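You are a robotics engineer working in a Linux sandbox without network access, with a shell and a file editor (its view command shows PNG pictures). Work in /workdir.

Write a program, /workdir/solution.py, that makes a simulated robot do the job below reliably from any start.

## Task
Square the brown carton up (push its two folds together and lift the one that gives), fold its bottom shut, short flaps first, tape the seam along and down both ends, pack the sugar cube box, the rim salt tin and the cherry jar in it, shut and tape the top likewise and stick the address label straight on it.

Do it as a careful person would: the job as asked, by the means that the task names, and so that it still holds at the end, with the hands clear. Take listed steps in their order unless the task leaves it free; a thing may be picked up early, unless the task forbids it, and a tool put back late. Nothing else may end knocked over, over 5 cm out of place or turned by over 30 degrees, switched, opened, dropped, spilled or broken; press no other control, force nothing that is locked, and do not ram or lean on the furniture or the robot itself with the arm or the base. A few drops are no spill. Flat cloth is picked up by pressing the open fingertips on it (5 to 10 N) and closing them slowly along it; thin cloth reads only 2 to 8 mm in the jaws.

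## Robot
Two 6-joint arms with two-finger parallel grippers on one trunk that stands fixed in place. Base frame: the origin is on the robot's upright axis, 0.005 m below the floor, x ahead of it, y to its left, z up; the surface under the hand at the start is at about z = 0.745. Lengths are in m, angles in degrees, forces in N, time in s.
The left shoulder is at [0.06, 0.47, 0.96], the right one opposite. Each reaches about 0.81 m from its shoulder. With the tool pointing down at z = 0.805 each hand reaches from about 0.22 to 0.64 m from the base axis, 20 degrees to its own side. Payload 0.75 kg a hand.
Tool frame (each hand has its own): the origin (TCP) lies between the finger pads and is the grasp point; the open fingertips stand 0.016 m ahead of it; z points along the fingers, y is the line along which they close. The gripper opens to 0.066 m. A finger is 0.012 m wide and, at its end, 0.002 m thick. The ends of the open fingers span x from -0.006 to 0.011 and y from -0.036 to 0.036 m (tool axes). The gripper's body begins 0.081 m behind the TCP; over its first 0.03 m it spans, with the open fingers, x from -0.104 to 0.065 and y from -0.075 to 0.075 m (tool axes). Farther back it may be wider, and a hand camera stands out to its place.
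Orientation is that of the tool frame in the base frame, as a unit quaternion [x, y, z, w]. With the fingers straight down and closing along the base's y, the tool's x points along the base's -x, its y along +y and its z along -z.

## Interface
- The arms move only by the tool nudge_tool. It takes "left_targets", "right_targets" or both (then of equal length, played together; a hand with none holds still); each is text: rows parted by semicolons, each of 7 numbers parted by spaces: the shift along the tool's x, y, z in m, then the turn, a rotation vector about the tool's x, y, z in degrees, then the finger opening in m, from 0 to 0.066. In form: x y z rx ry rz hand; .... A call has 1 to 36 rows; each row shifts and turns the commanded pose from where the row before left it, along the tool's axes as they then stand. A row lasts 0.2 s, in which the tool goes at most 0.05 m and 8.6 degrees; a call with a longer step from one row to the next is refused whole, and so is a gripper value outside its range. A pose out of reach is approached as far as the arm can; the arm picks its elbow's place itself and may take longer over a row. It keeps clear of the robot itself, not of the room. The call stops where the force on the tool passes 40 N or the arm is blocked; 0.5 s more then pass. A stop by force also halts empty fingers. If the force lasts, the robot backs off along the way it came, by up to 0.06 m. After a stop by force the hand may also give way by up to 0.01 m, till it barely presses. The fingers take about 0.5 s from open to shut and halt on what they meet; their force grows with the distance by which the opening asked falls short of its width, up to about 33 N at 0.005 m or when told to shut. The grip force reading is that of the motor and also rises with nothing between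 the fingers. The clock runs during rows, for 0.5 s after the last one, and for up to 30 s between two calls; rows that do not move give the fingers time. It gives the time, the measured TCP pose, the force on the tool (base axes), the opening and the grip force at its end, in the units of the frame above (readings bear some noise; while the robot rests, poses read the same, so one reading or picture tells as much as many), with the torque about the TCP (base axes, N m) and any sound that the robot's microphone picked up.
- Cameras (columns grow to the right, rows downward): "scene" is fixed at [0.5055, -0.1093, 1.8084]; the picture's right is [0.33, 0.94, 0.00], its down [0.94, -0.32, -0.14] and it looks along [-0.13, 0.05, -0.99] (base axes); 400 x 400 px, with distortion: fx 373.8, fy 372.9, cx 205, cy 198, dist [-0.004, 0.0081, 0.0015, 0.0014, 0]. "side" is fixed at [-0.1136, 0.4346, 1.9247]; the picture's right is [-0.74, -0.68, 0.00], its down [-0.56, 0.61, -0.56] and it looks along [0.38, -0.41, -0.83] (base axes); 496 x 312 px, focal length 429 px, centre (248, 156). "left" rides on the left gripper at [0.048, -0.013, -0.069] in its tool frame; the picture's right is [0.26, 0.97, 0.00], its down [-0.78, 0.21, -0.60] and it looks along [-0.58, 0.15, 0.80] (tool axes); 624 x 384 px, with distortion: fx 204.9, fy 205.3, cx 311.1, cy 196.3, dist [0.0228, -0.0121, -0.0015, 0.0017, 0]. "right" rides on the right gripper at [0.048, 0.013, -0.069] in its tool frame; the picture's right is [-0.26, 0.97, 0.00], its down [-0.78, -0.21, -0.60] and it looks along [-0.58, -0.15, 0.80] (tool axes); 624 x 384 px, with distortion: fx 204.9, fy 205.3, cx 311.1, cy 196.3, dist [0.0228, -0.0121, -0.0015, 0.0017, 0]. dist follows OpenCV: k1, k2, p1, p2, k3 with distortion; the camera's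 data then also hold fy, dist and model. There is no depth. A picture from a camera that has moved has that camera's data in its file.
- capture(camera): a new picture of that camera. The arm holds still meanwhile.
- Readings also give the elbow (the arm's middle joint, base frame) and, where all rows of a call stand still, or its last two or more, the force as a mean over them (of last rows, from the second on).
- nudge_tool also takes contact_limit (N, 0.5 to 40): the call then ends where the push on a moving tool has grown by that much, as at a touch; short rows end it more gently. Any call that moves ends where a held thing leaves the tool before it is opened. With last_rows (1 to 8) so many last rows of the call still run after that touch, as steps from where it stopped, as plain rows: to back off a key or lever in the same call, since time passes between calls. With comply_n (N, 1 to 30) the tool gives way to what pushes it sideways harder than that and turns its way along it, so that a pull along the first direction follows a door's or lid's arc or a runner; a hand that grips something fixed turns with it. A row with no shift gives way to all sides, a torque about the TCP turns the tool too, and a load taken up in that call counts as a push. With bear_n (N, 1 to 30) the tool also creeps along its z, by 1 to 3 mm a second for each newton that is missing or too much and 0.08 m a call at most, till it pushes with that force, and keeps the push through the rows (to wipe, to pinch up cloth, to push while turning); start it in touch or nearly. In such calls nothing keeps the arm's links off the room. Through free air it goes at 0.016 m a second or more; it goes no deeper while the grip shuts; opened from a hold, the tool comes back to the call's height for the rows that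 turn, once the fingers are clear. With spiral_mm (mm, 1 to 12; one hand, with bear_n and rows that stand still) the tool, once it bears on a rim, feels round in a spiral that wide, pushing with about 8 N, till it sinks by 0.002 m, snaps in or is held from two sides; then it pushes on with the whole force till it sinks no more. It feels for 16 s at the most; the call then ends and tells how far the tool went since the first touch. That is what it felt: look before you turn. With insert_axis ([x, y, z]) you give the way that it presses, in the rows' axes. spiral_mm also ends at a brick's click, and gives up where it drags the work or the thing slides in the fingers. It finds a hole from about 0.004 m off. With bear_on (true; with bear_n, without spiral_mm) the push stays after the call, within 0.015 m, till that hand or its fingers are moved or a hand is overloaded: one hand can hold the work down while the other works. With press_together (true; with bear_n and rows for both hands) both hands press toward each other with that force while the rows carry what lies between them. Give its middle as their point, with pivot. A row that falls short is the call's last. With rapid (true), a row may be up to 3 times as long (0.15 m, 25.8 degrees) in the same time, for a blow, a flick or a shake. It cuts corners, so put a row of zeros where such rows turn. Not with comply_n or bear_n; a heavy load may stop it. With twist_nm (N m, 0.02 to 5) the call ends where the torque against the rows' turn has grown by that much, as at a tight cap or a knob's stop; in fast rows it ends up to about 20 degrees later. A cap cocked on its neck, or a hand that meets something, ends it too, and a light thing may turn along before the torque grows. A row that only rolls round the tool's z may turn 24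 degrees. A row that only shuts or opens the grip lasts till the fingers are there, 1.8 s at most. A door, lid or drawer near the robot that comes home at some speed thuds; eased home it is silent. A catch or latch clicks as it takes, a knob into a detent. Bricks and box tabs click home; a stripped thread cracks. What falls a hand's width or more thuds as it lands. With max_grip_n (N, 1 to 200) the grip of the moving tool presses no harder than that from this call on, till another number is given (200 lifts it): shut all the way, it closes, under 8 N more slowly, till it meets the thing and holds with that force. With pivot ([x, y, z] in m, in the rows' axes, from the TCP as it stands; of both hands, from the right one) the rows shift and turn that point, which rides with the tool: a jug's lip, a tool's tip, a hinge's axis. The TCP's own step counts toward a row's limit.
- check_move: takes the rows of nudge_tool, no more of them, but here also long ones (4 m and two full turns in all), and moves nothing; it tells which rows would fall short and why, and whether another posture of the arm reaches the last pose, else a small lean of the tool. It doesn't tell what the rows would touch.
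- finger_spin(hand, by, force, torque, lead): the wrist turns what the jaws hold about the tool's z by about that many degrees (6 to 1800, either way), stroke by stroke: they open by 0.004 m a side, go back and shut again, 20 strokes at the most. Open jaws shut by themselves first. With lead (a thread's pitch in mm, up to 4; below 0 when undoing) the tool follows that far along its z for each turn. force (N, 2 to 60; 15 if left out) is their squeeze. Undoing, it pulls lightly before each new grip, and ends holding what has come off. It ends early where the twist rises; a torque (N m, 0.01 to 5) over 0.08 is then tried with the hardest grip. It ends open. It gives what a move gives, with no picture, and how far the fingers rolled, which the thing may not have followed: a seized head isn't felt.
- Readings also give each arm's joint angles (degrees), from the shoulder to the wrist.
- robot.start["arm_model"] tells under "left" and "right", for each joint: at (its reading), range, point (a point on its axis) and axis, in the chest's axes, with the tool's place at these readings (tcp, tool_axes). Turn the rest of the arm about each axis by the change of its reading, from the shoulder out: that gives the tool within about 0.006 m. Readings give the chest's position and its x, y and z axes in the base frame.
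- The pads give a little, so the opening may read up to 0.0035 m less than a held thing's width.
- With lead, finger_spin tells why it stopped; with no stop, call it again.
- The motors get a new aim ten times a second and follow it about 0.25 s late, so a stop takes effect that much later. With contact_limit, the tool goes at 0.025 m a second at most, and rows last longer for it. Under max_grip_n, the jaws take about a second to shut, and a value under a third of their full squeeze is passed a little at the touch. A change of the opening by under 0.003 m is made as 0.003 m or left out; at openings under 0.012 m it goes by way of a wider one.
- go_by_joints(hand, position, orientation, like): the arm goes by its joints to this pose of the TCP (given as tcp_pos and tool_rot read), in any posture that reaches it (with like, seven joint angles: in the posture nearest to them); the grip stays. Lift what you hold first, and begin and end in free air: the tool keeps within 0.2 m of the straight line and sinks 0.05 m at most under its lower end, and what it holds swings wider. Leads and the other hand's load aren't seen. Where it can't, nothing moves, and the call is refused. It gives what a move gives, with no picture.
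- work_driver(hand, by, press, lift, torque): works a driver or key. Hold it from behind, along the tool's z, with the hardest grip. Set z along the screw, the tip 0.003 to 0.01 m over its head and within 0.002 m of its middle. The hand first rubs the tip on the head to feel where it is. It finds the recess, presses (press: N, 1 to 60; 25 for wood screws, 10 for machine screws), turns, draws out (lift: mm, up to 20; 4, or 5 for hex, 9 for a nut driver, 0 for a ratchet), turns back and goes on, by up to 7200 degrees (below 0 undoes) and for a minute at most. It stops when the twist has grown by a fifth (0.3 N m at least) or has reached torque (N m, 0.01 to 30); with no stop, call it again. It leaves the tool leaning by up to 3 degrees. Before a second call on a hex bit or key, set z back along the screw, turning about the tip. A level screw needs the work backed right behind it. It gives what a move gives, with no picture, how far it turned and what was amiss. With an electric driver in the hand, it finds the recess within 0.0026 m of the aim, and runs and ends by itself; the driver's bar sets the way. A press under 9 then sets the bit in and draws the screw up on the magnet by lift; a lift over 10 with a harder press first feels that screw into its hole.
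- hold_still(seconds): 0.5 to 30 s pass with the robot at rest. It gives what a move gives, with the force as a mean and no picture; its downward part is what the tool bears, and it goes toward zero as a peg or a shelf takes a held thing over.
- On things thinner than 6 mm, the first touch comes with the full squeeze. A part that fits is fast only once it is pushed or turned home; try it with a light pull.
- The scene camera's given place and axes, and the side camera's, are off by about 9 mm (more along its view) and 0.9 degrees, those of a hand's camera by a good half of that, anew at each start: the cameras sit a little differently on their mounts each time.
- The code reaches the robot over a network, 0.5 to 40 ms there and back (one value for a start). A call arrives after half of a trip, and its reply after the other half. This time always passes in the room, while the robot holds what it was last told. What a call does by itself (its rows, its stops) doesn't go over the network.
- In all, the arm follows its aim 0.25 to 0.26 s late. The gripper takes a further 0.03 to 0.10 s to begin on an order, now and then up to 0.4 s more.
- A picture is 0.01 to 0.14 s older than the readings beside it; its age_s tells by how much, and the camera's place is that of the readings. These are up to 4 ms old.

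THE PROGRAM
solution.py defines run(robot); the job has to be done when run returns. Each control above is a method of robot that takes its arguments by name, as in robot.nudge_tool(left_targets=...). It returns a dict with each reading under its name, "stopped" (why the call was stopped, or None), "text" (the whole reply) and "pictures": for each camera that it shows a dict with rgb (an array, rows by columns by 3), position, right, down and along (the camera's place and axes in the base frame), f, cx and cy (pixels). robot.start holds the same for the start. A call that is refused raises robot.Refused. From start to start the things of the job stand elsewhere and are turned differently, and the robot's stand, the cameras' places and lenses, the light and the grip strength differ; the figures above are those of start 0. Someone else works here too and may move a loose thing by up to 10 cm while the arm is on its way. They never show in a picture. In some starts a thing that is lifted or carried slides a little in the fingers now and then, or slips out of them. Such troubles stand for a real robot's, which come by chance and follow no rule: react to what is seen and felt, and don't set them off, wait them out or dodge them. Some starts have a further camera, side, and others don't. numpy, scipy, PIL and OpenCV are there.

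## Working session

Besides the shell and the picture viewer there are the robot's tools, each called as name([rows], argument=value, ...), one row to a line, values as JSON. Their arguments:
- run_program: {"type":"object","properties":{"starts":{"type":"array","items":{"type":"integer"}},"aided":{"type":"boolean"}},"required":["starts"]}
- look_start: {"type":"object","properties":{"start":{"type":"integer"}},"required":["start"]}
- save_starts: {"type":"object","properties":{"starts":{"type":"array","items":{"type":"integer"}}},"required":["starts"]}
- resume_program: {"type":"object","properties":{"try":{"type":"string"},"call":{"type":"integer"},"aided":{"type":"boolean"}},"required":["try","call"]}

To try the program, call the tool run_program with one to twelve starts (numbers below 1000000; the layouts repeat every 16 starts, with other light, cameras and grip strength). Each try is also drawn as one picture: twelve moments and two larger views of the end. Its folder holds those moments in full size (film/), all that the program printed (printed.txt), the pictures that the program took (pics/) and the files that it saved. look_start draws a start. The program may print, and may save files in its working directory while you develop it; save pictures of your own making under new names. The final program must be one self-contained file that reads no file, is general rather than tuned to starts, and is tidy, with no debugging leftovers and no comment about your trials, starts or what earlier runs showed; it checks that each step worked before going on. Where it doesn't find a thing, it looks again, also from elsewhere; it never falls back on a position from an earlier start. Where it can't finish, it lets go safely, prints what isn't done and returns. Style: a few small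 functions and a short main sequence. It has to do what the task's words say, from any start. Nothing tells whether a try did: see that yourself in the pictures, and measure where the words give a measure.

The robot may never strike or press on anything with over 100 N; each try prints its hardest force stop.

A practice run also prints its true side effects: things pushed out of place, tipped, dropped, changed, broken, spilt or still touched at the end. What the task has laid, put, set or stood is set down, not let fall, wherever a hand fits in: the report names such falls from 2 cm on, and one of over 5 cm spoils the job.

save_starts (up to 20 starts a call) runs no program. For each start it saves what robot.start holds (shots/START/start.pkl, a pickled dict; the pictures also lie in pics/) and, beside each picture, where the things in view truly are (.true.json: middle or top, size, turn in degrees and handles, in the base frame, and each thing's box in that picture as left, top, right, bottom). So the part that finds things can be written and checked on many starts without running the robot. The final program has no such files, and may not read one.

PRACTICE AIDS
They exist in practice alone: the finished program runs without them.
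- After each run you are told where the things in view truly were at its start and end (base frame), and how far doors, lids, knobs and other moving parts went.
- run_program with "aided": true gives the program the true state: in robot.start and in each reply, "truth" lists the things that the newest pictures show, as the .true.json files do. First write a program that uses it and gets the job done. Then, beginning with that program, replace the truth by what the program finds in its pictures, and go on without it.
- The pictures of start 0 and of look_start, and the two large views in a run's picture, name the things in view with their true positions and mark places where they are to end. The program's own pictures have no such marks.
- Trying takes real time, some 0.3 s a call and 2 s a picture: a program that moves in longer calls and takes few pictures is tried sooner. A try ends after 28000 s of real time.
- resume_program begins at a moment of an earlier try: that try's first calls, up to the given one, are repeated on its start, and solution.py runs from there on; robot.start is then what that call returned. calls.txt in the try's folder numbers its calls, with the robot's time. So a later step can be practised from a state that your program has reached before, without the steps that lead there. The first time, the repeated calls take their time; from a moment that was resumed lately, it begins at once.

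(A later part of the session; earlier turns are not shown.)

```bash
cd /workdir && cat m.sh tmp/mk.py dev/hooks.py; sed -n '1,/^def taped/p' src/45_flaps.py
```

```text
# m.sh 'RUN/pkl:step,step' ... : one resume program for several starts ([X=extra code])
cd /workdir; python3 - "$@" <<'P' > dev/rg.py
import sys,os
print(os.environ.get('X',''))
print('def A(f):\n    def g(c): attempt(c,f)\n    g.__name__=f.__name__; return g')
print('def run(robot):\n    k=int(os.getcwd().split("start")[1].split("/")[0].split("_")[0])')
for a in sys.argv[1:]:
    p,s=a.split(':'); p=p.replace('_','_start',1); print('    if k==%s: steps(robot,"%s",%s)'%(p.split('start')[1].split('/')[0],p,s))
P
sh b.sh rg
exec(open('dev/cl.py').read())
run=sys.argv[1]; c,view=clean(run); things_of(c); c.survey=c.robot=None
print([np.degrees(a.offset) for a in c.arms],fmt(c.things['gun']),c.carton.pose[2,3], apply(inverse(GUN_GRASP),[(0,0,.029),(-.096,-.019,.029)])*1e3)
_P(open('runs/%s/cal.pkl'%run,'wb')).dump((290,['scene','left','right'],c))

# ================= DEV HOOKS
import pickle, os, sys, traceback, time, builtins
np.set_printoptions(precision=3, suppress=True, linewidth=220)
REAL='/runs/' in os.getcwd()
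def print(*a,**k):
    if REAL:
        with open('log.txt','a') as f: builtins.print(*a,**k,file=f)
    else: builtins.print(*a,**k)
class Spy:
    def __init__(s, robot): s.r=robot; s.start=robot.start; s.Refused=robot.Refused; s.n=0; s.H=[]; s.T={}; s.seen(robot.start); s.t=0
    def seen(s,o):
        for t in o.get('truth') or []: s.T[t['name']]=dict(t,n=s.n)
    def __getattr__(s,name):
        f=getattr(s.r,name)
        def call(**kw):
            try: o=f(**kw)
            except s.Refused as e: s.refused=getattr(s.__dict__,'refused',0)+1; raise
            s.n+=1; s.seen(o); s.last=o if 'right_ft_torque' in o else s.__dict__.get('last'); s.H+=['%d:'%s.n+'+'.join(w for w in l[7:].replace(',',' ').split() if w in('rip','snap','thud','click','crack'))[:24] for l in o['text'].split('\n') if l.startswith('heard')]; s.t=o.get('time_s',s.t)
            ex=[l for l in o['text'].split('\n') if not l.startswith(('left_','right_','chest','time_s','taken','left joints','right joints','stops so','stopped in','heard: rip','heard: snap'))]
            if ex or o['stopped']: print('  #%d'%s.n,name,o['stopped'],' | '.join(ex)[:260])
            return o
        return call
def wrap(d,p=360.): return (d+p/2)%p-p/2
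def fmt(o):
    if isinstance(o,Thing): return o.name.split()[-1]+fmt(o.pose)
    if isinstance(o,np.ndarray) and o.shape==(4,4): return '(%.3f %.3f %.0f)'%(o[0,3],o[1,3],yaw_of(o))
    if isinstance(o,(tuple,list)): return '['+' '.join(map(fmt,o))+']'
    return '%.3g'%o if isinstance(o,(float,np.floating)) else getattr(o,'__name__',str(o))
def show(rig,*arms,tag=''):
    for a in arms: print('#%d %s %s at'%(rig.robot.n,tag,a.side[0]),a.pose[:3,3],'err',((a.pose-a.aim)[:3,3]*1e3).round(1),'w %.4f'%a.width)
_possible=possible
def possible(cell,motion,options,things,least):
    t=time.time(); o=_possible(cell,motion,options,things,least)
    if o: r=Rehearsal(cell,things,-1); motion(r,*o)
    print(' ?%s %.0fs'%(motion.__name__,time.time()-t),*([fmt(o).replace('carton',''),why(cell,motion,o,things) if 'why' in globals() else 'room %.0f'%(r.room*1e3)] if o else ['no']),end=';'); return o
_choose=choose
def choose(cell,motion,options,things,*a):
    t=time.time(); o=_choose(cell,motion,options,things,*a); r=Rehearsal(cell,things,-1); motion(r,*o)
    print(' plan %s %.0fs room %.0f'%(motion.__name__,time.time()-t,r.room*1e3),fmt(o)); return o
def true_frame(T,age=99999,now=0):
    g=lambda n:(lambda t:t if t and now-t['n']<age else None)(T.get('brown carton '+n if n else 'brown carton'))
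    th=[g(n)['now'] for n in('left wall','right wall') if g(n)]+[180-g(n)['now'] for n in ['back wall'] if g(n)]; th=np.radians(th[0]) if th else np.pi/2
    w=np.array([np.cos(th),np.sin(th),0]); n=np.array([np.sin(th),-np.cos(th),0])
    M={'front':(-.085*w-.002*Y,-Y,.0555),'back':(.085*w+.002*Y,Y,.0555),'left':(-.12*X-.002*n,-n,.0515),'right':(.12*X+.002*n,n,.0515)}; a=[];b=[]
    for k,(p,o,h) in M.items():
        t=g('' if k=='front' else k+' wall')
        if t: a.append(p); b.append(t['centre'])
        for e,s in(('bottom',1),('top',-1)):
            t=g('%s %s flap'%(k,e))
            if t: a.append(p+s*h*Z); b.append(t['pivot'])
    if len(a)<3: return None,0,''
    a,b=np.array(a),np.array(b); R_=Rotation.align_vectors(b-b.mean(0),a-a.mean(0))[0].as_matrix(); K=shift(*(b.mean(0)-R_@a.mean(0))); K[:3,:3]=R_
    fl=' | '.join(' '.join('%d'%g('%s %s flap'%(k,e))['now'] if g('%s %s flap'%(k,e)) else '?' for k in('left','right','front','back')) for e in('bottom','top'))
    return K,np.degrees(th),fl
def report(cell,tag,age=4):
    r=cell.robot; K,th,fl=true_frame(r.T,age,r.n); c=cell.carton; txt=''
    if K is not None:
        if isinstance(c,Carton):
            E=inverse(c.pose)@K; d=E[:3,3]-c.stance[:3,3]; txt='err %s yaw %.1f roll %.0f tilt %.1f'%((d*1e3).round(),yaw_of(E),np.degrees(np.arctan2(E[2,1],E[2,2])),np.degrees(E[2,0]))
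        else:
            t=r.T['brown carton']; txt='err %s yaw %.1f'%(((apply(inverse(c.pose),t['centre'])-[0,0,.002])*1e3).round(),t['yaw']+90-yaw_of(c.pose))
        txt+=' th %.0f fl %s'%(th,fl)
    print('#%d'%r.n,tag,txt,*r.H); r.H=[]
def fingers(cell,tag,*arms):
    if not(REAL and isinstance(cell,Cell)): return
    r=cell.robot; r.capture(camera='side' if 'side' in CAMS else 'scene'); K,th,fl=true_frame(r.T,1,r.n)
    if K is None: return print(tag,'unseen')
    E=inverse(cell.carton.pose)@K
    print('#%d'%r.n,tag,'roll %.0f th %.0f'%(np.degrees(np.arctan2(E[2,1],E[2,2])),th),*['%s%s f%.0f'%(a.side[0],(apply(inverse(K)@a.pose,[(0,s*a.width/2,.016) for s in ((-1,1) if a.width>.005 else [0])])*1e3).round().ravel(),np.linalg.norm(a.force)) for a in arms],'lag %.0f'%(1e3*sum(abs((a.aim-a.pose)[:3,3]@K[:3,0]) for a in arms)))
def truth_locate(cell,*shapes,**k):
    if not REAL: cell.carton=shapes[0]; return shapes[0]
    r=cell.robot; r.capture(camera='side' if 'side' in CAMS else 'scene'); K,th,fl=true_frame(r.T,1,r.n); c=min(shapes,key=lambda s:abs(abs(K[2,2])-abs(s.stance[2,2])))
    c.pose=place(*K[:2,3],c.pose[2,3],yaw_of(K)); cell.carton=c; report(cell,'TL',1); return c
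def peek(cell,tag='',*arms):
    if REAL and isinstance(cell,Cell):
        cell.robot.capture(camera='side' if 'side' in CAMS else 'scene'); report(cell,'  '+tag+' '+' '.join(a.side[0]+str((((inverse(cell.carton.pose)@a.pose)-(inverse(cell.carton.pose)@a.aim))[:3,3]*1e3).round()) for a in arms),1)
_play=Rig.play
def play(s,paths,**o):
    def tr():
        if REAL:
            with open('trace.txt','a') as f: builtins.print(s.robot.n,[x.name for x in traceback.extract_stack() if x.name not in('play','tr','move','<module>')][-1][:12],*['%s%s e%s f%s w%.1f'%(a.side[0],(a.pose[:3,3]*1e3).round().astype(int),((a.pose-a.aim)[:3,3]*1e3).round(1),a.force.round().astype(int),a.width*1e3) for a in s.arms if a in paths or np.abs(a.pose-a.aim)[:3,3].max()>.004],file=f)
            with open('joints.pkl','ab') as f: pickle.dump([(s.robot.n,a.side,a.goal,a.reading,a.drift,a.force,a.offset,a.load[0],a.push) for a in paths],f)
    try: _play(s,paths,**o)
    finally: tr()
Rig.play=play
_touch=Cell.touch_table
def touch_table(s,a): z=a.shoulder[2]; _touch(s,a); print('  touch %s %.1f'%(a.side[0],(z-a.shoulder[2])*1e3),end='')
Cell.touch_table=touch_table
CAMS=[]; HITS=[]
_fit=fit_carton
def fit_carton(v,c): o=_fit(v,c); HITS.append(int(o[2])); return o
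_locate=Cell.locate
def locate(cell,*shapes,**k):
    HITS.clear(); was=shapes[0].pose
    try: return _locate(cell,*shapes,**k)
    finally: save(cell,'loc%d'%cell.robot.n,0); report(cell,'LOC %s moved %s skew %.0f hits %s'%(fmt(cell.carton.pose),fmt(inverse(was)@cell.carton.pose),getattr(cell.carton,'skew',0),HITS))
Cell.locate=locate
_shows=Cell.shows
def shows(s,m): o=_shows(s,m); print('  shows %.2f'%search.score); return o
Cell.shows=shows
_search=search
def search(*a): o=_search(*a); search.score=o[1]; return o
_spot=Thing.spot
TRUE={'flat carton':('brown carton',90),'label feeder':('address label',90),'tape gun':('red tape gun',0),'leaflet':('leaflet',90)}
def spot(s,views,near,reach,*a):
    ok=_spot(s,views,near,reach,*a); n,dy=TRUE.get(s.name,(s.name,0)); t=SPY[0].T.get(n) if SPY else None
    print('  spot',s.name.split()[-1],'%.2f'%search.score,fmt(s.pose) if ok else 'NO',*([((s.pose[:2,3]-t['centre'][:2])*1e3).round(),'%.0f'%wrap(yaw_of(s.pose)-t['yaw']-dy) if len(s.yaws)>1 else ''] if t and ok else []),end=';' if reach>.21 else '\n'); return ok
Thing.spot=spot; SPY=[]
_look=Camera.look
def look(s,robot):
    rgb=robot.capture(camera=s.name)['pictures'][s.name]['rgb']; v=View(s,rgb)
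    if REAL:
        with open('views.pkl','ab') as f: pickle.dump((robot.n,s.name,v.reading,v.pose,cv2.imencode('.png',rgb)[1]),f)
    return v
Camera.look=look
class _P(pickle.Pickler):
    def persistent_id(s,o): return o.__name__ if isinstance(o,type) and o in (Cell,Arm,Camera,Thing,Carton,Tippable) else 'robot' if isinstance(o,(Spy,View)) else None
class _U(pickle.Unpickler):
    def persistent_load(s,n): return globals().get(n)
def save(cell,name,say=1):
    if REAL: _P(open(name+'.pkl','wb')).dump((cell.robot.n,list(CAMS),cell))
    if REAL and say: print('SAVED',name,'@',cell.robot.n,'t %.0f real %.0f'%(cell.robot.t,time.time()-T0))
def load(path,robot=None):
    n,cams,cell=_U(open('/workdir/runs/'+path+'.pkl','rb')).load(); CAMS[:]=cams; cell.robot=robot
    if robot: robot.n=n
    c=cell.carton; cell.views=[]; cell.daring=0
    for a in cell.arms:
        if not a.load[0]: a.load=NO_LOAD
    if isinstance(c,Carton): cell.carton=Carton(c.pose,c.roll,*c.ends); cell.carton.skew=c.skew
    k=int(path.split('start')[1].split('/')[0]); TB=pickle.load(open('/workdir/dev/tables.pkl','rb'))
    if int(path[:3])<116: cell.table=TB.get(k,TB[k%16])
    fresh={t.name:t for t in known_things().values()}
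    for a in cell.arms: a.cargo=getattr(a,'cargo',None)
    for k_,t in list(cell.things.items()):
        if hasattr(t,'postures'): t.postures=fresh[t.name].postures; t.marks=t.postures[t.tipped].marks
        if not hasattr(t,'postures') and (k_ in('gun','jar') or not hasattr(t,'tipped')):
            cell.things[k_]=fresh[t.name].at(t.pose)
            for a in cell.arms:
                if a.cargo is t: a.cargo=cell.things[k_]
    for t in cell.besides():
        if t.name in fresh and not isinstance(t,Tippable): t.marks,t.boxes,t.yaws,t.round=fresh[t.name].marks,fresh[t.name].boxes,fresh[t.name].yaws,fresh[t.name].round
    return cell
T0=time.time()
def steps(robot,path,*todo):
    cell=begin(robot,path)
    try:
        for f in todo: f(cell); save(cell,'%s%d'%(f.__name__.strip('<>'),cell.robot.n))
    except Failed as e: print('FAILED',e,[f.name for f in traceback.extract_tb(e.__traceback__)][1:]); peek(cell); save(cell,'fail')
def begin(robot,path=None):
    spy=Spy(robot); SPY[:]=[spy]
    if path: return load(path,spy)
    CAMS[:]=list(robot.start['pictures']); return Cell(spy)
def probe(cell,tag,a):
    if not REAL: return False
    I=inverse(cell.carton.pose); e=I[:3,:3]@(a.pose-a.aim)[:3,3]
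    peek(cell,'%s F%s rot%s'%(tag,(I[:3,:3]@a.force).round(),np.degrees(rotvec(I@a.pose@inverse(I@a.aim))).round()),a); return np.linalg.norm(e)>.012
def gun_true(cell,tag=''):
    if not(REAL and isinstance(cell,Cell)): return
    r=cell.robot
    for cam in ['side']*('side' in CAMS)+['scene','right']:
        r.capture(camera=cam); t=r.T.get('red tape gun')
        if t and t['n']==r.n: break
    else: return print('gun unseen')
    I=GUN_GRASP@inverse(cell.right.pose); a=apply(I,t['centre']); d=a-apply(I,t['handles'][0])
    S=GUN_GRASP@cell.right.held; print('#%d gun'%r.n,tag,'hits',max(EDGES[-4:]),'believed',(apply(S,(0,0,.029))*1e3).round(),'%.1f'%np.degrees(np.arcsin(S[2,0])),'true',(a*1e3).round(),'in %.1f out %.1f w %.1f'%(np.degrees(np.arctan2(d[1],np.hypot(d[0],d[2])))-11.2,np.degrees(np.arctan2(d[2],d[0])),cell.right.width*1e3))
def good_true(cell,tag,good,pose):
    if not(REAL and isinstance(cell,Cell)): return
    r=cell.robot
    for cam in ['side']*('side' in CAMS)+['right','left','scene']:
        r.capture(camera=cam); t=r.T.get(good.name)
        if t and t['n']==r.n: return print('#%d'%r.n,tag,good.name[-3:],((apply(inverse(pose),t['centre'])-good.boxes[0].mean(0))*1e3).round(),'yaw %.0f'%wrap(t['yaw']-yaw_of(pose)),'w',*['%.1f'%(a.width*1e3) for a in cell.arms],*r.H)
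        if not r.T: return
    print(tag,'unseen')
_move=Rig.move
def move(s,routes,*a,**k):
    _move(s,routes,*a,**k)
    if REAL and isinstance(s,Cell):
        fr=sys._getframe(1); n=fr.f_code.co_name
        if n in('reach','open_flat'*(fr.f_locals.get('angle',116) in (76,92,116) or 'ALL' in globals()),'bend_past_square','press_front_flap','run_tape') or n=='crease_short_flaps' and routes is fr.f_locals['folding']: peek(s,n[:6],*routes)
        if n=='run_tape' and s.right in routes and k.get('degrees')==2.5: gtrace(s,'roller')
        if n=='carry' and len(routes[s.left])>1: fingers(s,'carried',*s.arms)
Rig.move=move
_feel=Cell.feel
def feel(s,steps,*a):
    o=_feel(s,steps,*a)
    if sys._getframe(1).f_code.co_name=='carry': fingers(s,'felt',*s.arms)
    return o
Cell.feel=feel
def _after(name,g):
    f=globals()[name]
    def h(*a): o=f(*a); g(*a); return o
    h.__name__=name; globals()[name]=h
_after('check_gun',gun_true); _after('move_good',lambda r,g,e,*_:good_true(r,'left',g,e)); _after('drag_good',lambda r,g,e,*_:good_true(r,'dragged',g,e))
_tail=tape_tail
def tape_tail(v,c,e,z):
    t=_tail(v,c,e,z); print('tail %d %.2f'%(e,t)); return t
def gtrace(c,tag):
    r=c.robot
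    for cam in ['side']*('side' in CAMS)+['scene','right']:
        r.capture(camera=cam); t=r.T.get('red tape gun')
        if t and t['n']==r.n: break
    K=true_frame(r.T,4,r.n)[0]
    if K is None or not t: return
    F=c.carton.frame; K=K@min((turn(a,d) for a,d in ((X,0),(X,180),(Y,180),(Z,180))),key=lambda T:apart(K@T,F)[1]); I=inverse(K); a,h=apply(I,t['centre']),apply(I,t['handles'][0]); d=h-a
    ang=np.degrees(np.arctan2(d[2],-d[0]))+11.2; s,co=np.sin(np.radians(ang)),np.cos(np.radians(ang)); ou=d[1]/np.linalg.norm(d); ro=a-.14*ou*Y+.14*np.array([co,0,-s])-.051*np.array([s,0,co])
    B=inverse(F)@c.right.pose@c.right.held@ROLLER
    print('#%d'%r.n,tag,'rigid',(B[:3,3]*1e3).round(),'%.0f'%np.degrees(np.arctan2(-B[2,0],B[0,0])),'true',(ro*1e3).round(),'%.1f out %.0f'%(ang,57.3*ou),'lag',(-c.right.lag@F[:3,:3]*1e3).round(),'w%.1f tz %.2f'%(c.right.width*1e3,c.right.pose[:3,2]@r.last['right_ft_torque']),*[x.split(':')[1].upper() for x in r.H]); r.H=[]
EDGES=[0]; _edges=fit_edges
def fit_edges(*a): o=_edges(*a); EDGES.append(int(o[1])); return o


# ---------------------------------------------------------------- folding the flaps

def on_flap(inward, angle, reach, along, gap):
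    """A point a gap outside the flap that folds along `inward`, when that is folded by an angle."""
    cos, sin = np.cos(np.radians(angle)), np.sin(np.radians(angle))
    hinge = -inward * (0.122, 0.087, 0) + Z * (0.056 if inward[1] else 0.0515) + along * np.abs(np.cross(Z, inward))
    return hinge + reach * (sin * inward + cos * Z) + gap * (sin * Z - cos * inward)


def crease_short_flaps(rig, frame, fold, roll):
    """Folds both short flaps in by an angle and lets them spring back. With a roll, the right hand pushes with a pad."""
    left, right = rig.arms
    left.grip, right.grip = OPEN, 0.05 if roll else 0.0

    def left_tips(angle, gap):
        return tips(on_flap(X, angle, 0.064, 0, gap + 0.003), 0, np.interp(angle, (0, 30, 70), (3, 21, 55)))

    def right_tips(angle, gap):
        side = 0.002 if roll else np.interp(angle, (0, 90), (0.012, 0.003))
        reach = np.interp(angle, (0, 60), (0.068, 0.061))
        return shift(-right.grip / 2) @ tips(on_flap(-X, angle, reach, 0, gap + side), 0, 90, roll)

    def routes(stages):
        return {left: [frame @ left_tips(*stage) for stage in stages],
                right: [frame @ right_tips(*stage) for stage in stages]}

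    folding = routes([(0, 0.022), *((angle, 0) for angle in range(0, fold + 1, 10))])
    rig.enter(folding)
    rig.move(folding, step=0.008)
    rig.move(routes([(angle, 0) for angle in range(fold, fold // 3, -12)]), step=0.008)
    rig.move({left: [shift(z=0.01) @ left.aim @ shift(z=-0.06)], right: [shift(z=0.07) @ right.aim]}, step=0.02)


def press_front_flap(rig, frame, along):
    """Presses the front flap down with the right hand, which begins at some place along it and ends clear of the left."""
    def press(angle, gap=0.002):
        reach, aside = np.interp(angle, (40, 70), (0.071, 0.062)), np.interp(angle, (70, 80), (along, 0.05))
        return frame @ tips(on_flap(Y, angle, reach, aside, gap), 90, np.interp(angle, (0, 60, 80, 90), (45, 60, 60, 80)))

    right, route = rig.right, [press(0, 0.04), *map(press, range(0, 91, 10))]
    right.grip = 0.03
    rig.enter({right: route}, frame[2, 3] + 0.19)
    rig.move({right: route})


def press_back_flap(rig, frame):
    """Presses the back flap down with the left hand, which stays astride the seam and relieves the right."""
    left = rig.left
    route = [frame @ tips(on_flap(-Y, angle, 0.065, -0.048, gap), -28, 40) @ shift(y=-0.034)
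             for angle, gap in ((25, 0.03), *((angle, 0.004) for angle in range(30, 91, 10)))]
    left.grip = OPEN
    rig.enter({left: route}, frame[2, 3] + 0.19)
    rig.move({left: route})
    rig.bear(left, 8)
    rig.rise(rig.right)


def fold_long_flaps(rig, frame):
    """Folds the long flaps over the short ones, which the right hand holds down meanwhile."""
    left, right = rig.arms
    pinch = [frame @ shift(x, 0.087, 0.056) @ turn(X, angle) @ tips([0, 0, 0.06], 0, 12)
             for x, angle in ((-0.17, 0), *((-0.09, angle) for angle in range(0, 71, 10)))]
    wedge = [frame @ shift(0.065, y, z) @ turn(X, 30) @ tips([0, 0, 0], 0, 51, -90) @ shift(y=0.019)
             for y, z in ((0.027, 0.19), (0.027, 0.047), (0.013, 0.097), (0.013, 0.19))]
    left.grip, right.grip = 0.05, 0.036
    rig.enter({left: pinch}, frame[2, 3] + 0.1)
    rig.move({left: pinch[1:2]})
    rig.jaws(left, 0)
    rig.holds(left, 0.0005, 0.008, "flap")
    rig.enter({right: wedge}, frame[2, 3] + 0.19)
    rig.move({right: wedge[1:2]})
    rig.move({left: pinch[1:6]}, step=0.008, degrees=4)
    rig.move({right: wedge[2:]})
    rig.move({left: pinch[6:]}, step=0.008, degrees=4)
    press_front_flap(rig, frame, -0.07)
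    rig.jaws(left, 0.02)
    rig.move({left: [left.aim @ shift(z=-0.07)]})
    press_back_flap(rig, frame)


def bring_carton(cell, yaws, work):
    """Slides the carton to the handiest place at one of these angles with room for some work on it, unless it has that.

    If one slide does not get it there, it is taken half of the way first."""
    carton = cell.carton

    def ways(end, share):
        return [(carton, between(carton.pose, end, share), corner, dip, aslant)
                for corner in (1, -1) for dip, aslant in ((9, 45), (35, 45), (9, 25), (30, 25), (45, 30), (45, 18))]

    def work_on_the_carton(rig, end, share):
        rig.fill(apply(end, carton.points))
        work(rig, carton.at(end))
        rig.also(slide, ways(end, share))

    for least, worth in ((0.005, (0.015, 5)), (0.001, (0.008, 3)), *[(-0.003, (0.004, 2))] * 3):
        turned = min(yaws) - 6 < yaw_of(carton.pose) < max(yaws) + 6
        if turned and possible(cell, work, [(carton,)], cell.besides(carton), least):
            return carton
        try:
            end, share = make_room(cell, work_on_the_carton, itertools.product(work_places(carton, yaws), [1]))
        except Cramped:
            end, share = make_room(cell, work_on_the_carton, itertools.product(work_places(carton, yaws), [0.5]))
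        if np.any(np.greater(apart(carton.pose, end), worth)):
            _, carton.pose, *_ = perform(cell, slide, ways(end, share), cell.besides(carton))
            cell.locate(carton)
        elif least < 0:
            return carton
    raise Cramped("the carton does not slide to where there is room")


def creasings(carton):
    """The options for each pass over the short flaps. An untaped carton gets a gentle one first."""
    passes = ((30, (90, -90)), (110, [0]))[SHUT in carton.ends:]
    return [[(carton.frame, fold, roll) for roll in rolls] for fold, rolls in passes]


def room_to_crease(rig, carton):
    """Counts the room for creasing a carton that may come to stand a little turned."""
    for yaw in (4, -4):
        for options in creasings(carton.at(carton.pose @ turn(Z, yaw)))[::-1]:
            rig.also(crease_short_flaps, options)


def crease(cell):
    """Folds the short flaps at the carton's upper end."""
    carton = cell.carton
    for i in range(len(creasings(carton))):
        if not possible(cell, crease_short_flaps, creasings(carton)[i], cell.besides(carton), -0.001):
            bring_carton(cell, ACROSS, room_to_crease)
        perform(cell, crease_short_flaps, creasings(carton)[i], cell.besides(carton))
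        cell.locate(carton)


def tapings(carton):
    return itertools.product([carton.frame], (118, 106), (0, 15, 30))


def room_to_tape(rig, *way):
    """Counts the room for taping with a gun that may droop in the fingers."""
    for droop in (18, 0):
        hold_gun(rig.right, inverse(GUN_GRASP) @ turn(Y, droop, GUN_PADS))
        run_tape(rig, *way)


def place_for_taping(cell):
    """Brings the carton to where it can be shut, and taped even if the shutting shifts it a little."""
    def close(rig, carton):
        fold_long_flaps(rig, carton.frame)
        for stray in (np.eye(4), place(0.004, 0.012, 0, 4)):
            room_to_tape(rig, carton.frame @ stray, 106, 15)

    bring_carton(cell, ASLANT, close)


def shut(cell):
    """Folds the long flaps down; the left hand stays on them."""
    carton = cell.carton
    fold_long_flaps(cell, carton.frame)
    cell.locate(Carton(carton.pose, 0, carton.ends[0], SHUT), arms=[cell.right])


def flaps_down(left):
    """Whether the left hand bears on flaps that lie flat."""
    return left.push.any() and -0.012 < left.lag[2] < 0.009


def taped(cell):
```

```bash
cd /workdir; diff tmp/src_c20/50_tape.py src/50_tape.py; ls -d runs/15[3-7]* runs/159* runs/16[0-3]*; for r in runs/153_start310 runs/156_start310 runs/157_start310; do echo == $r; sed -n '/^def fit_edges(\*a)/,$p' $r/solution.py | tail -n +2; grep -E "gun|roller|tail|FAIL" $r/log.txt | cut -c1-170 | head -40; done; grep -n "def survey" -A42 src/28_cell.py; grep -n "def touch_table" -A22 src/*.py
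```

```text
5,6c5,6
< GUN_GRASP = tips([-0.033, -0.019, 0.012], 0, 56, 180)
< GUN_PADS, GUN_HUB = (-0.033, 0, 0.012), ring(0.038, 0.053, 0.036, 0.008, 100)
---
> GUN_GRASP = tips([-0.033, -0.019, 0.015], 0, 56, 180)
> GUN_PADS, GUN_HUB = (-0.033, 0, 0.015), ring(0.038, 0.053, 0.036, 0.008, 100)
104c104
<     """Rolls tape up the far end wall, along the seam and down the near one, and cuts it. The left hand holds the carton."""
---
>     """Rolls tape over the far end, along the seam and down the near end, and cuts it. The left hand holds the carton."""
107,111c107,112
<     onto = [(0.16, 0.12, 100), (0.155, 0.012, angle), (ON_WALL, 0.012, angle)]
<     up = [(ON_WALL, 0.012, angle, -4.5), (ON_WALL, 0.048, angle, -4.5), (ON_WALL, ON_TOP, angle - 8, -3),
<           (0.095, ON_TOP, 84, 0, -6), (0.06, ON_TOP, 80, 0, -6)]
<     along = [(-0.122, ON_TOP, 80, 0, -6), (-0.122, ON_TOP, 78), (-0.13, ON_TOP, 45), (-0.141, 0.064, 25),
<              (-0.142, 0.04, 22), (-ON_WALL, 0.04, 22, 4.5), (-ON_WALL, low, 22, 4.5)]
---
>     onto = [(0.16, 0.12, 100), (0.155, 0.045, angle), (ON_WALL, 0.045, angle)]
>     up = [*((ON_WALL, z, angle, -4.5) for z in (0.045, 0.012, 0.048)), (ON_WALL, ON_TOP, angle - 8, -3),
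>           (0.114, ON_TOP + 0.004, 96), (0.104, ON_TOP, 85, 0, -6), (0.06, ON_TOP, 80, 0, -6)]
>     along = [(0.05, ON_TOP, 80, 0, -6), (-0.122, ON_TOP, 80, 0, -6)]
>     down = [(-0.122, ON_TOP, 78), (-0.13, ON_TOP, 45), (-0.141, 0.064, 22), (-0.142, 0.042, 17),
>             (-ON_WALL, 0.042, 17, 4.3), (-ON_WALL, low, 22, 4.5)]
117c118
<     rig.enter({right: route(onto + up + along + cut)})
---
>     rig.enter({right: route(onto + up + along + down + cut)})
128c129,132
<     rig.move({right: route(along)}, step=0.005, degrees=2.5)
---
>     for stages in (along, down):
>         check_gun(rig)
>         rig.move({right: route(stages)}, step=0.005, degrees=2.5)
>     rig.leave(0.05 * (right.goal[2] - PUSHING_ELBOW) + 0.011)
131c135
<     rig.move({right: [shift(z=0.06) @ away, *route([(-0.17, 0.11, 75), (0.05, 0.12, 80)])]}, step=0.015)
---
>     rig.move({right: [shift(z=0.06) @ away, *route([(-0.17, 0.11, 75), (0.05, 0.12, 80), onto[0]])]}, step=0.015)
runs/153_start310
runs/154_start310
runs/155_start310
runs/156_start310
runs/157_start310
runs/159_start330
runs/161_start330
runs/162_start330
runs/163_start330
== runs/153_start310
def st(c,*stages,skew=0):
    F=c.carton.frame
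    for s in stages: _move(c,{c.right:[turn(Z,skew,apply(F,(s[0],0,0)))@roller_at(F,c.right.held,*s)]},step=.005,degrees=2.5); gtrace(c,fmt(s)+' sk %d'%skew)
def first(c):
    left,right=c.arms; frame=c.carton.frame; angle=118; take_gun(c,c.things['gun'])
    route=lambda S:[roller_at(frame,right.held,*s) for s in S]
    c.enter({right:route([(0.16,0.12,100),(ON_WALL,.012,angle),(.06,ON_TOP,80),(-.122,ON_TOP,80),(-.142,.04,22)])}); check_gun(c); c.bear(left,18)
    st(c,(0.16, 0.12, 100), (0.155, 0.012, angle), (ON_WALL, 0.012, angle),(ON_WALL, 0.012, angle, -2),(ON_WALL, 0.012, angle, -4.5))
    for k in (2,4,6,0,-2,-4,-6): st(c,(ON_WALL, 0.012, angle, -4.5),skew=k)
    st(c,(ON_WALL, 0.028, angle),(ON_WALL, 0.028, angle,-4.5),(ON_WALL, 0.028, 112,-4.5),(ON_WALL, 0.028, 106,-4.5),(ON_WALL, 0.028, 124,-4.5),(ON_WALL, 0.028, 130,-4.5),(ON_WALL, 0.028, 130))
    st(c,(ON_WALL, 0.044, angle),*[(ON_WALL, 0.044, angle,-p) for p in (4.5,6,7.5,9)])
    st(c,(ON_WALL, ON_TOP, angle - 8, -3),(0.095, ON_TOP, 84, 0, -6), (0.06, ON_TOP, 80, 0, -6))
    check_gun(c); c.bear(left,0); left.grip=0.; beside=frame@tips([-.05,0.066,0.06],-35,32,-30)
    c.move({left: [shift(z=0.025) @ left.aim, shift(z=0.02) @ beside, beside]}); c.bear(left,22)
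    st(c,(-0.122, ON_TOP, 80, 0, -6)); check_gun(c)
def second(c):
    st(c,(-0.122, ON_TOP, 78), (-0.13, ON_TOP, 45), (-0.141, 0.064, 25),(-0.142, 0.04, 22),(-ON_WALL,.04,22,2),(-ON_WALL,.04,22,4.5),*[(-ON_WALL,.04,a,4.5) for a in (18,14,10)])
    st(c,(-0.142, 0.04, 10)); check_gun(c); st(c,(-0.142, 0.02, 22),(-ON_WALL,.02,22,4.5))
    for k in (2,4,6,0,-2,-4,-6): st(c,(-ON_WALL, 0.02, 22, 4.5),skew=k)
def A(f):
    def g(c): attempt(c,f)
    g.__name__=f.__name__; return g
def run(robot):
    k=int(os.getcwd().split("start")[1].split("/")[0].split("_")[0])
    if k==310: steps(robot,"152_start310/shut870",first,second)
  spot gun 0.96 (0.404 -0.592 16) [-6. -0.] -0
#882 gun  hits 48 believed [ 6. -0. 26.] -13.6 true [ 8. -4. 31.] in -0.9 out -13.4 w 21.9
#888 gun  hits 45 believed [ 9. -0. 25.] -13.4 true [ 3. -2. 26.] in -1.4 out -13.8 w 21.9
#947 gun  hits 21 believed [-7. -0. 35.] -8.4 true [ 4. 12. 29.] in 9.7 out -10.2 w 25.2
#958 gun  hits 29 believed [ 6. -0. 48.] 21.1 true [-3.  1. 58.] in -0.8 out 25.3 w 21.6
FAILED the tape gun has slipped in the fingers ['second', 'h', 'check_gun', 'require']
== runs/156_start310

def A(f):
    def g(c): attempt(c,f)
    g.__name__=f.__name__; return g
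def run(robot):
    k=int(os.getcwd().split("start")[1].split("/")[0].split("_")[0])
    if k==310: steps(robot,"152_start310/shut870",tape)
 ?room_to_tape 1s [(0.390 -0.231 -60) 116 0] room 8; ?take_gun 0s [gun(0.403 -0.585 17)] room 15;  spot gun 0.96 (0.404 -0.592 16) [-6. -0.] -0
#882 gun  hits 53 believed [ 4. -0. 26.] -14.8 true [ 5. -2. 30.] in -0.6 out -15.1 w 21.9
#888 gun  hits 53 believed [ 4. -0. 26.] -14.8 true [-3. -2. 26.] in -0.9 out -15.8 w 21.9
#896 roller rigid [67.  6. 68.] 79 true [65. -4. 70.] 80.0 out 0 lag [ 3. -0.  9.] w21.9 tz -0.01
#905 gun  hits 49 believed [ 6. -0. 27.] -11.7 true [ 0.  0. 28.] in -0.9 out -12.7 w 21.9
#909 roller rigid [-113.    7.   66.] 79 true [-116.   -4.   71.] 80.1 out 1 lag [5. 1. 7.] w21.9 tz -0.19
#912 gun  hits 48 believed [ 6. -0. 29.] -8.7 true [-2. -1. 32.] in -1.3 out -9.3 w 21.9
#916 roller rigid [-126.    1.   20.] 19 true [-139.  -17.    2.] 26.5 out 4 lag [-3. -4. -2.] w23.3 tz 0.51
tail -1 0.41
tail 1 0.02
FAILED the tape does not run along the seam and down both ends ['tape', 'require']
== runs/157_start310

def A(f):
    def g(c): attempt(c,f)
    g.__name__=f.__name__; return g
def run(robot):
    k=int(os.getcwd().split("start")[1].split("/")[0].split("_")[0])
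    if k==310: steps(robot,"152_start310/shut870",tape)
 ?room_to_tape 0s [(0.390 -0.231 -60) 118 0] room 8; ?take_gun 0s [gun(0.403 -0.585 17)] room 15;  spot gun 0.96 (0.404 -0.592 15) [-6.  0.] -1
#882 gun  hits 54 believed [ 4. -0. 25.] -15.3 true [ 6. -3. 30.] in -1.1 out -15.4 w 21.9
#888 gun  hits 54 believed [ 4. -0. 24.] -15.3 true [-3. -1. 26.] in -1.2 out -15.8 w 21.9
#896 roller rigid [65.  7. 69.] 79 true [62. -5. 70.] 80.8 out 0 lag [ 2. -0. 10.] w21.9 tz -0.01
#905 gun  hits 49 believed [ 6. -0. 26.] -12.1 true [ 0. -0. 27.] in -1.5 out -12.9 w 21.9
#909 roller rigid [-117.    7.   65.] 79 true [-119.   -5.   70.] 80.6 out 1 lag [3. 2. 7.] w21.9 tz 0.02
#912 gun  hits 48 believed [ 6. -0. 28.] -8.8 true [-0. -1. 31.] in -1.2 out -9.5 w 21.9
#916 roller rigid [-127.    1.   20.] 19 true [-139.  -10.    2.] 26.4 out 2 lag [-4. -3. -2.] w23.1 tz 0.49
tail -1 0.43
tail -1 0.48
tail 1 0.49
tail 1 0.53
174:def survey(cell):
175-    """Looks over the whole table, calibrates the robot and finds everything."""
176-    for arm in cell.arms:
177-        cell.resync(arm)
178-    cell.rise(*cell.arms)
179-    views = []
180-    for i, pair in enumerate(SURVEY):
181-        cell.swing({arm: arm.postures(tool(view[:3], *view[3:]))[0] for arm, view in zip(cell.arms, pair)})
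182-        views += cell.look(*cell.arms, *[None] * (i % 6 == 1))
183-    flat = cell.carton
184-    cell.find(flat, views, np.array([0.38, -0.16, 0.74]), 0.24, cell.arms)
185-    flat.pose = calibrate(views, flat.pose)
186-    for name, thing in cell.things.items():
187-        x, y = {"gun": (0.45, -0.58), "leaflet": (0.7, -0.25)}.get(name, (0.45, 0.18))
188-        cell.find(thing, views, np.array([x, y, flat.pose[2, 3]]), 0.32, [cell.left if y > 0 else cell.right])
189-    cell.table, cell.gun_home = find_table(views, cell.besides()), cell.things["gun"].pose
src/28_cell.py:74:    def touch_table(self, arm):
src/28_cell.py-75-        """Corrects an arm's height by touching the table."""
src/28_cell.py-76-        lever = np.linalg.norm((arm.aim[:3, 3] - arm.shoulder)[:2])
src/28_cell.py-77-        self.feel({arm: -0.004 * lever * Z}, 20, 0.001 + 0.015 * lever ** 2)
src/28_cell.py-78-        corners = apply(arm.pose, grid((-0.006, 0.006), (-arm.grip / 2, arm.grip / 2), [0.016]))
src/28_cell.py-79-        error = corners[:, 2].min() - self.carton.pose[2, 3]
src/28_cell.py-80-        require(error < 0.006, "the fingers do not get down to the table")
src/28_cell.py-81-        arm.shoulder, arm.sent, arm.goal = arm.shoulder - error * Z, shift(z=-error) @ arm.sent, arm.reading
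src/28_cell.py-82-
src/28_cell.py-83-    def look(self, *arms):
src/28_cell.py-84-        self.wait()
src/28_cell.py-85-        return [self.cameras[arm].look(self.robot) for arm in arms]
src/28_cell.py-86-
src/28_cell.py-87-    def watch(self, arms, point, distance, swerve=0):
src/28_cell.py-88-        """Turns empty hands toward a point from some distance."""
src/28_cell.py-89-        self.rise(*arms)
src/28_cell.py-90-        for arm in arms:
src/28_cell.py-91-            arm.grip = OPEN
src/28_cell.py-92-        self.enter({arm: [viewpoint(arm, point, distance, swerve)] for arm in arms})
src/28_cell.py-93-
src/28_cell.py-94-    def find(self, thing, views, near, reach, arms):
src/28_cell.py-95-        """Finds a thing in several views, and looks again from elsewhere while they do not show it."""
src/28_cell.py-96-        swerves = [-25, 25, 0]
--
src/30_plan.py:51:    def touch_table(self, arm):
src/30_plan.py-52-        self.stand([arm.aim[:3, 3]])
src/30_plan.py-53-        self.move({arm: [shift(z=-0.012) @ arm.aim]})
src/30_plan.py-54-
src/30_plan.py-55-    def trace(self, routes, step, degrees):
src/30_plan.py-56-        paths = super().trace(routes, 0.03, 12)
src/30_plan.py-57-        self.leave(min(arm.leeway([arm.q, *path]) for arm, path in paths.items()))
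src/30_plan.py-58-        return paths
src/30_plan.py-59-
src/30_plan.py-60-    def play(self, paths, **options):
src/30_plan.py-61-        for arm, path in paths.items():
src/30_plan.py-62-            balls = np.vstack([arm.balls(q) for q in path])
src/30_plan.py-63-            self.fill(balls[:, :3], balls[:, 3])
src/30_plan.py-64-            self.jump(arm, path[-1])
src/30_plan.py-65-        left, right = (arm.balls(arm.q) for arm in self.arms)
src/30_plan.py-66-        self.leave(0.005 + np.min(np.linalg.norm(left[:, None, :3] - right[:, :3], axis=2) - left[:, 3:] - right[:, 3]))
src/30_plan.py-67-
src/30_plan.py-68-    def jump(self, arm, q):
src/30_plan.py-69-        arm.goal = arm.reading = q - arm.offset
src/30_plan.py-70-        return True
src/30_plan.py-71-
src/30_plan.py-72-    def swing(self, goals, degrees=None):
src/30_plan.py-73-        super().swing(goals, 15)
```

```bash
cd /workdir && for k in 350 351; do echo $k; grep capture runs/167_start$k/calls.txt | awk '{printf "%s ", $1}' | cut -c1-700; echo; done; (python3 tmp/mk.py 167_start350 & python3 tmp/mk.py 167_start351; wait) 2>&1 | cut -c1-600
```

```text
350
6 7 10 11 12 15 16 19 20 23 24 27 28 31 32 35 36 37 44 45 46 83 84 85 132 133 134 162 163 164 178 179 180 194 195 196 219 220 221 253 254 259 271 277 283 295 299 323 324 325 330 356 357 358 387 388 389 396 414 431 432 433 440 460 476 477 478 503 504 505 512 528 529 530 556 557 558 572 573 574 601 602 603 635 636 642 648 654 666 670 693 694 695 700 710 711 722 723 724 729 746 747 753 759 765 777 781 804 805 806 811 821 822 833 834 835 840 857 858 864 870 876 888 892 915 916 917 922 932 933 944 945 946 951 968 969 975 981 987 999 1003 1026 1027 1028 1033 1043 1044 1055 1056 1057 1062 1079 1080 1086 1092 1098 1110 1114 1137 1138 1139 1144 1154 1155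 1166 1167 1168 1173 1190 1191 1197 1203 1219 1

351
6 7 10 11 12 15 16 19 20 23 24 27 28 31 32 35 36 37 44 45 46 93 94 95 102 142 143 144 158 159 160 174 175 176 200 201 202 234 235 240 246 251 263 267 291 292 293 298 323 324 325 351 352 353 360 380 396 397 398 405 425 441 442 443 468 469 470 477 495 501 502 517 518 519 526 543 544 545 570 571 572 586 587 588 616 617 618 650 651 656 662 667 679 697 698 703 709 710 720 721 726 732 737 749 753 776 777 778 783 793 794 805 806 807 812 841 842 843 860 861 866 872 877 889 893 910 911 916 922 927 939 943 960 961 966 972 973 983 984 989 995 1000 1012 1016 

  spot carton 0.81 (0.393 -0.121 -4);  spot box 0.80 (0.553 0.161 112);  spot tin 0.72 (0.568 0.019 0);  spot jar 0.80 (0.412 0.123 0);  spot feeder 0.84 (0.657 0.156 -18);  spot gun 0.95 (0.459 -0.532 -5);  spot leaflet 0.81 (0.828 -0.292 -11);[array([ 0.938, -0.02 ,  0.478, -0.89 ,  0.5  , -0.101]), array([ 0.213, -0.137, -0.157,  0.982, -0.346,  0.844])] gun(0.459 -0.532 -5) 0.7465235912402773 [[ 35.187 -19.     22.847]
 [-44.401   0.    -30.836]]
  spot carton 0.89 (0.331 -0.075 -1);  spot box 0.89 (0.244 0.155 -92);  spot tin 0.73 (0.392 0.072 0);  spot jar 0.79 (0.472 0.055 0);  spot feeder 0.84 (0.457 0.178 -2);  spot gun 0.80 (0.346 -0.529 7);  spot leaflet 0.84 (0.722 -0.199 -1);[array([-0.109, -0.214,  0.042, -0.687, -1.541,  2.207]), array([-1.598, -0.939,  0.604,  3.619, -0.109,  1.678])] gun(0.346 -0.529 7) 0.7385400590758795 [[ 35.187 -19.     22.847]
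 [-44.401   0.    -30.836]]
```

save_starts(starts=[346,347,348,349,352,353,354,355,356,357,334,335,336,337,338,340,341,342,343,345])

```text
shots/346: start.pkl, pics/000_scene.true.json, pics/000_right.true.json, pics/000_left.true.json, pics/000_side.true.json
shots/347: start.pkl, pics/000_scene.true.json, pics/000_right.true.json, pics/000_left.true.json, pics/000_side.true.json
shots/348: start.pkl, pics/000_scene.true.json, pics/000_right.true.json, pics/000_left.true.json, pics/000_side.true.json
shots/349: start.pkl, pics/000_scene.true.json, pics/000_right.true.json, pics/000_left.true.json, pics/000_side.true.json
shots/352: start.pkl, pics/000_scene.true.json, pics/000_right.true.json, pics/000_left.true.json, pics/000_side.true.json
shots/353: start.pkl, pics/000_scene.true.json, pics/000_right.true.json, pics/000_left.true.json, pics/000_side.true.json
shots/354: start.pkl, pics/000_scene.true.json, pics/000_right.true.json, pics/000_left.true.json, pics/000_side.true.json
shots/355: start.pkl, pics/000_scene.true.json, pics/000_right.true.json, pics/000_left.true.json, pics/000_side.true.json
shots/356: start.pkl, pics/000_scene.true.json, pics/000_right.true.json, pics/000_left.true.json, pics/000_side.true.json
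shots/357: start.pkl, pics/000_scene.true.json, pics/000_right.true.json, pics/000_left.true.json, pics/000_side.true.json
shots/334: start.pkl, pics/000_scene.true.json, pics/000_right.true.json, pics/000_left.true.json, pics/000_side.true.json
shots/335: start.pkl, pics/000_scene.true.json, pics/000_right.true.json, pics/000_left.true.json, pics/000_side.true.json
shots/336: start.pkl, pics/000_scene.true.json, pics/000_right.true.json, pics/000_left.true.json, pics/000_side.true.json
shots/337: start.pkl, pics/000_scene.true.json, pics/000_right.true.json, pics/000_left.true.json, pics/000_side.true.json
shots/338: start.pkl, pics/000_scene.true.json, pics/000_right.true.json, pics/000_left.true.json, pics/000_side.true.json
shots/340: start.pkl, pics/000_scene.true.json, pics/000_right.true.json, pics/000_left.true.json, pics/000_side.true.json
shots/341: start.pkl, pics/000_scene.true.json, pics/000_right.true.json, pics/000_left.true.json, pics/000_side.true.json
shots/342: start.pkl, pics/000_scene.true.json, pics/000_right.true.json, pics/000_left.true.json, pics/000_side.true.json
shots/343: start.pkl, pics/000_scene.true.json, pics/000_right.true.json, pics/000_left.true.json, pics/000_side.true.json
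shots/345: start.pkl, pics/000_scene.true.json, pics/000_right.true.json, pics/000_left.true.json, pics/000_side.true.json
```

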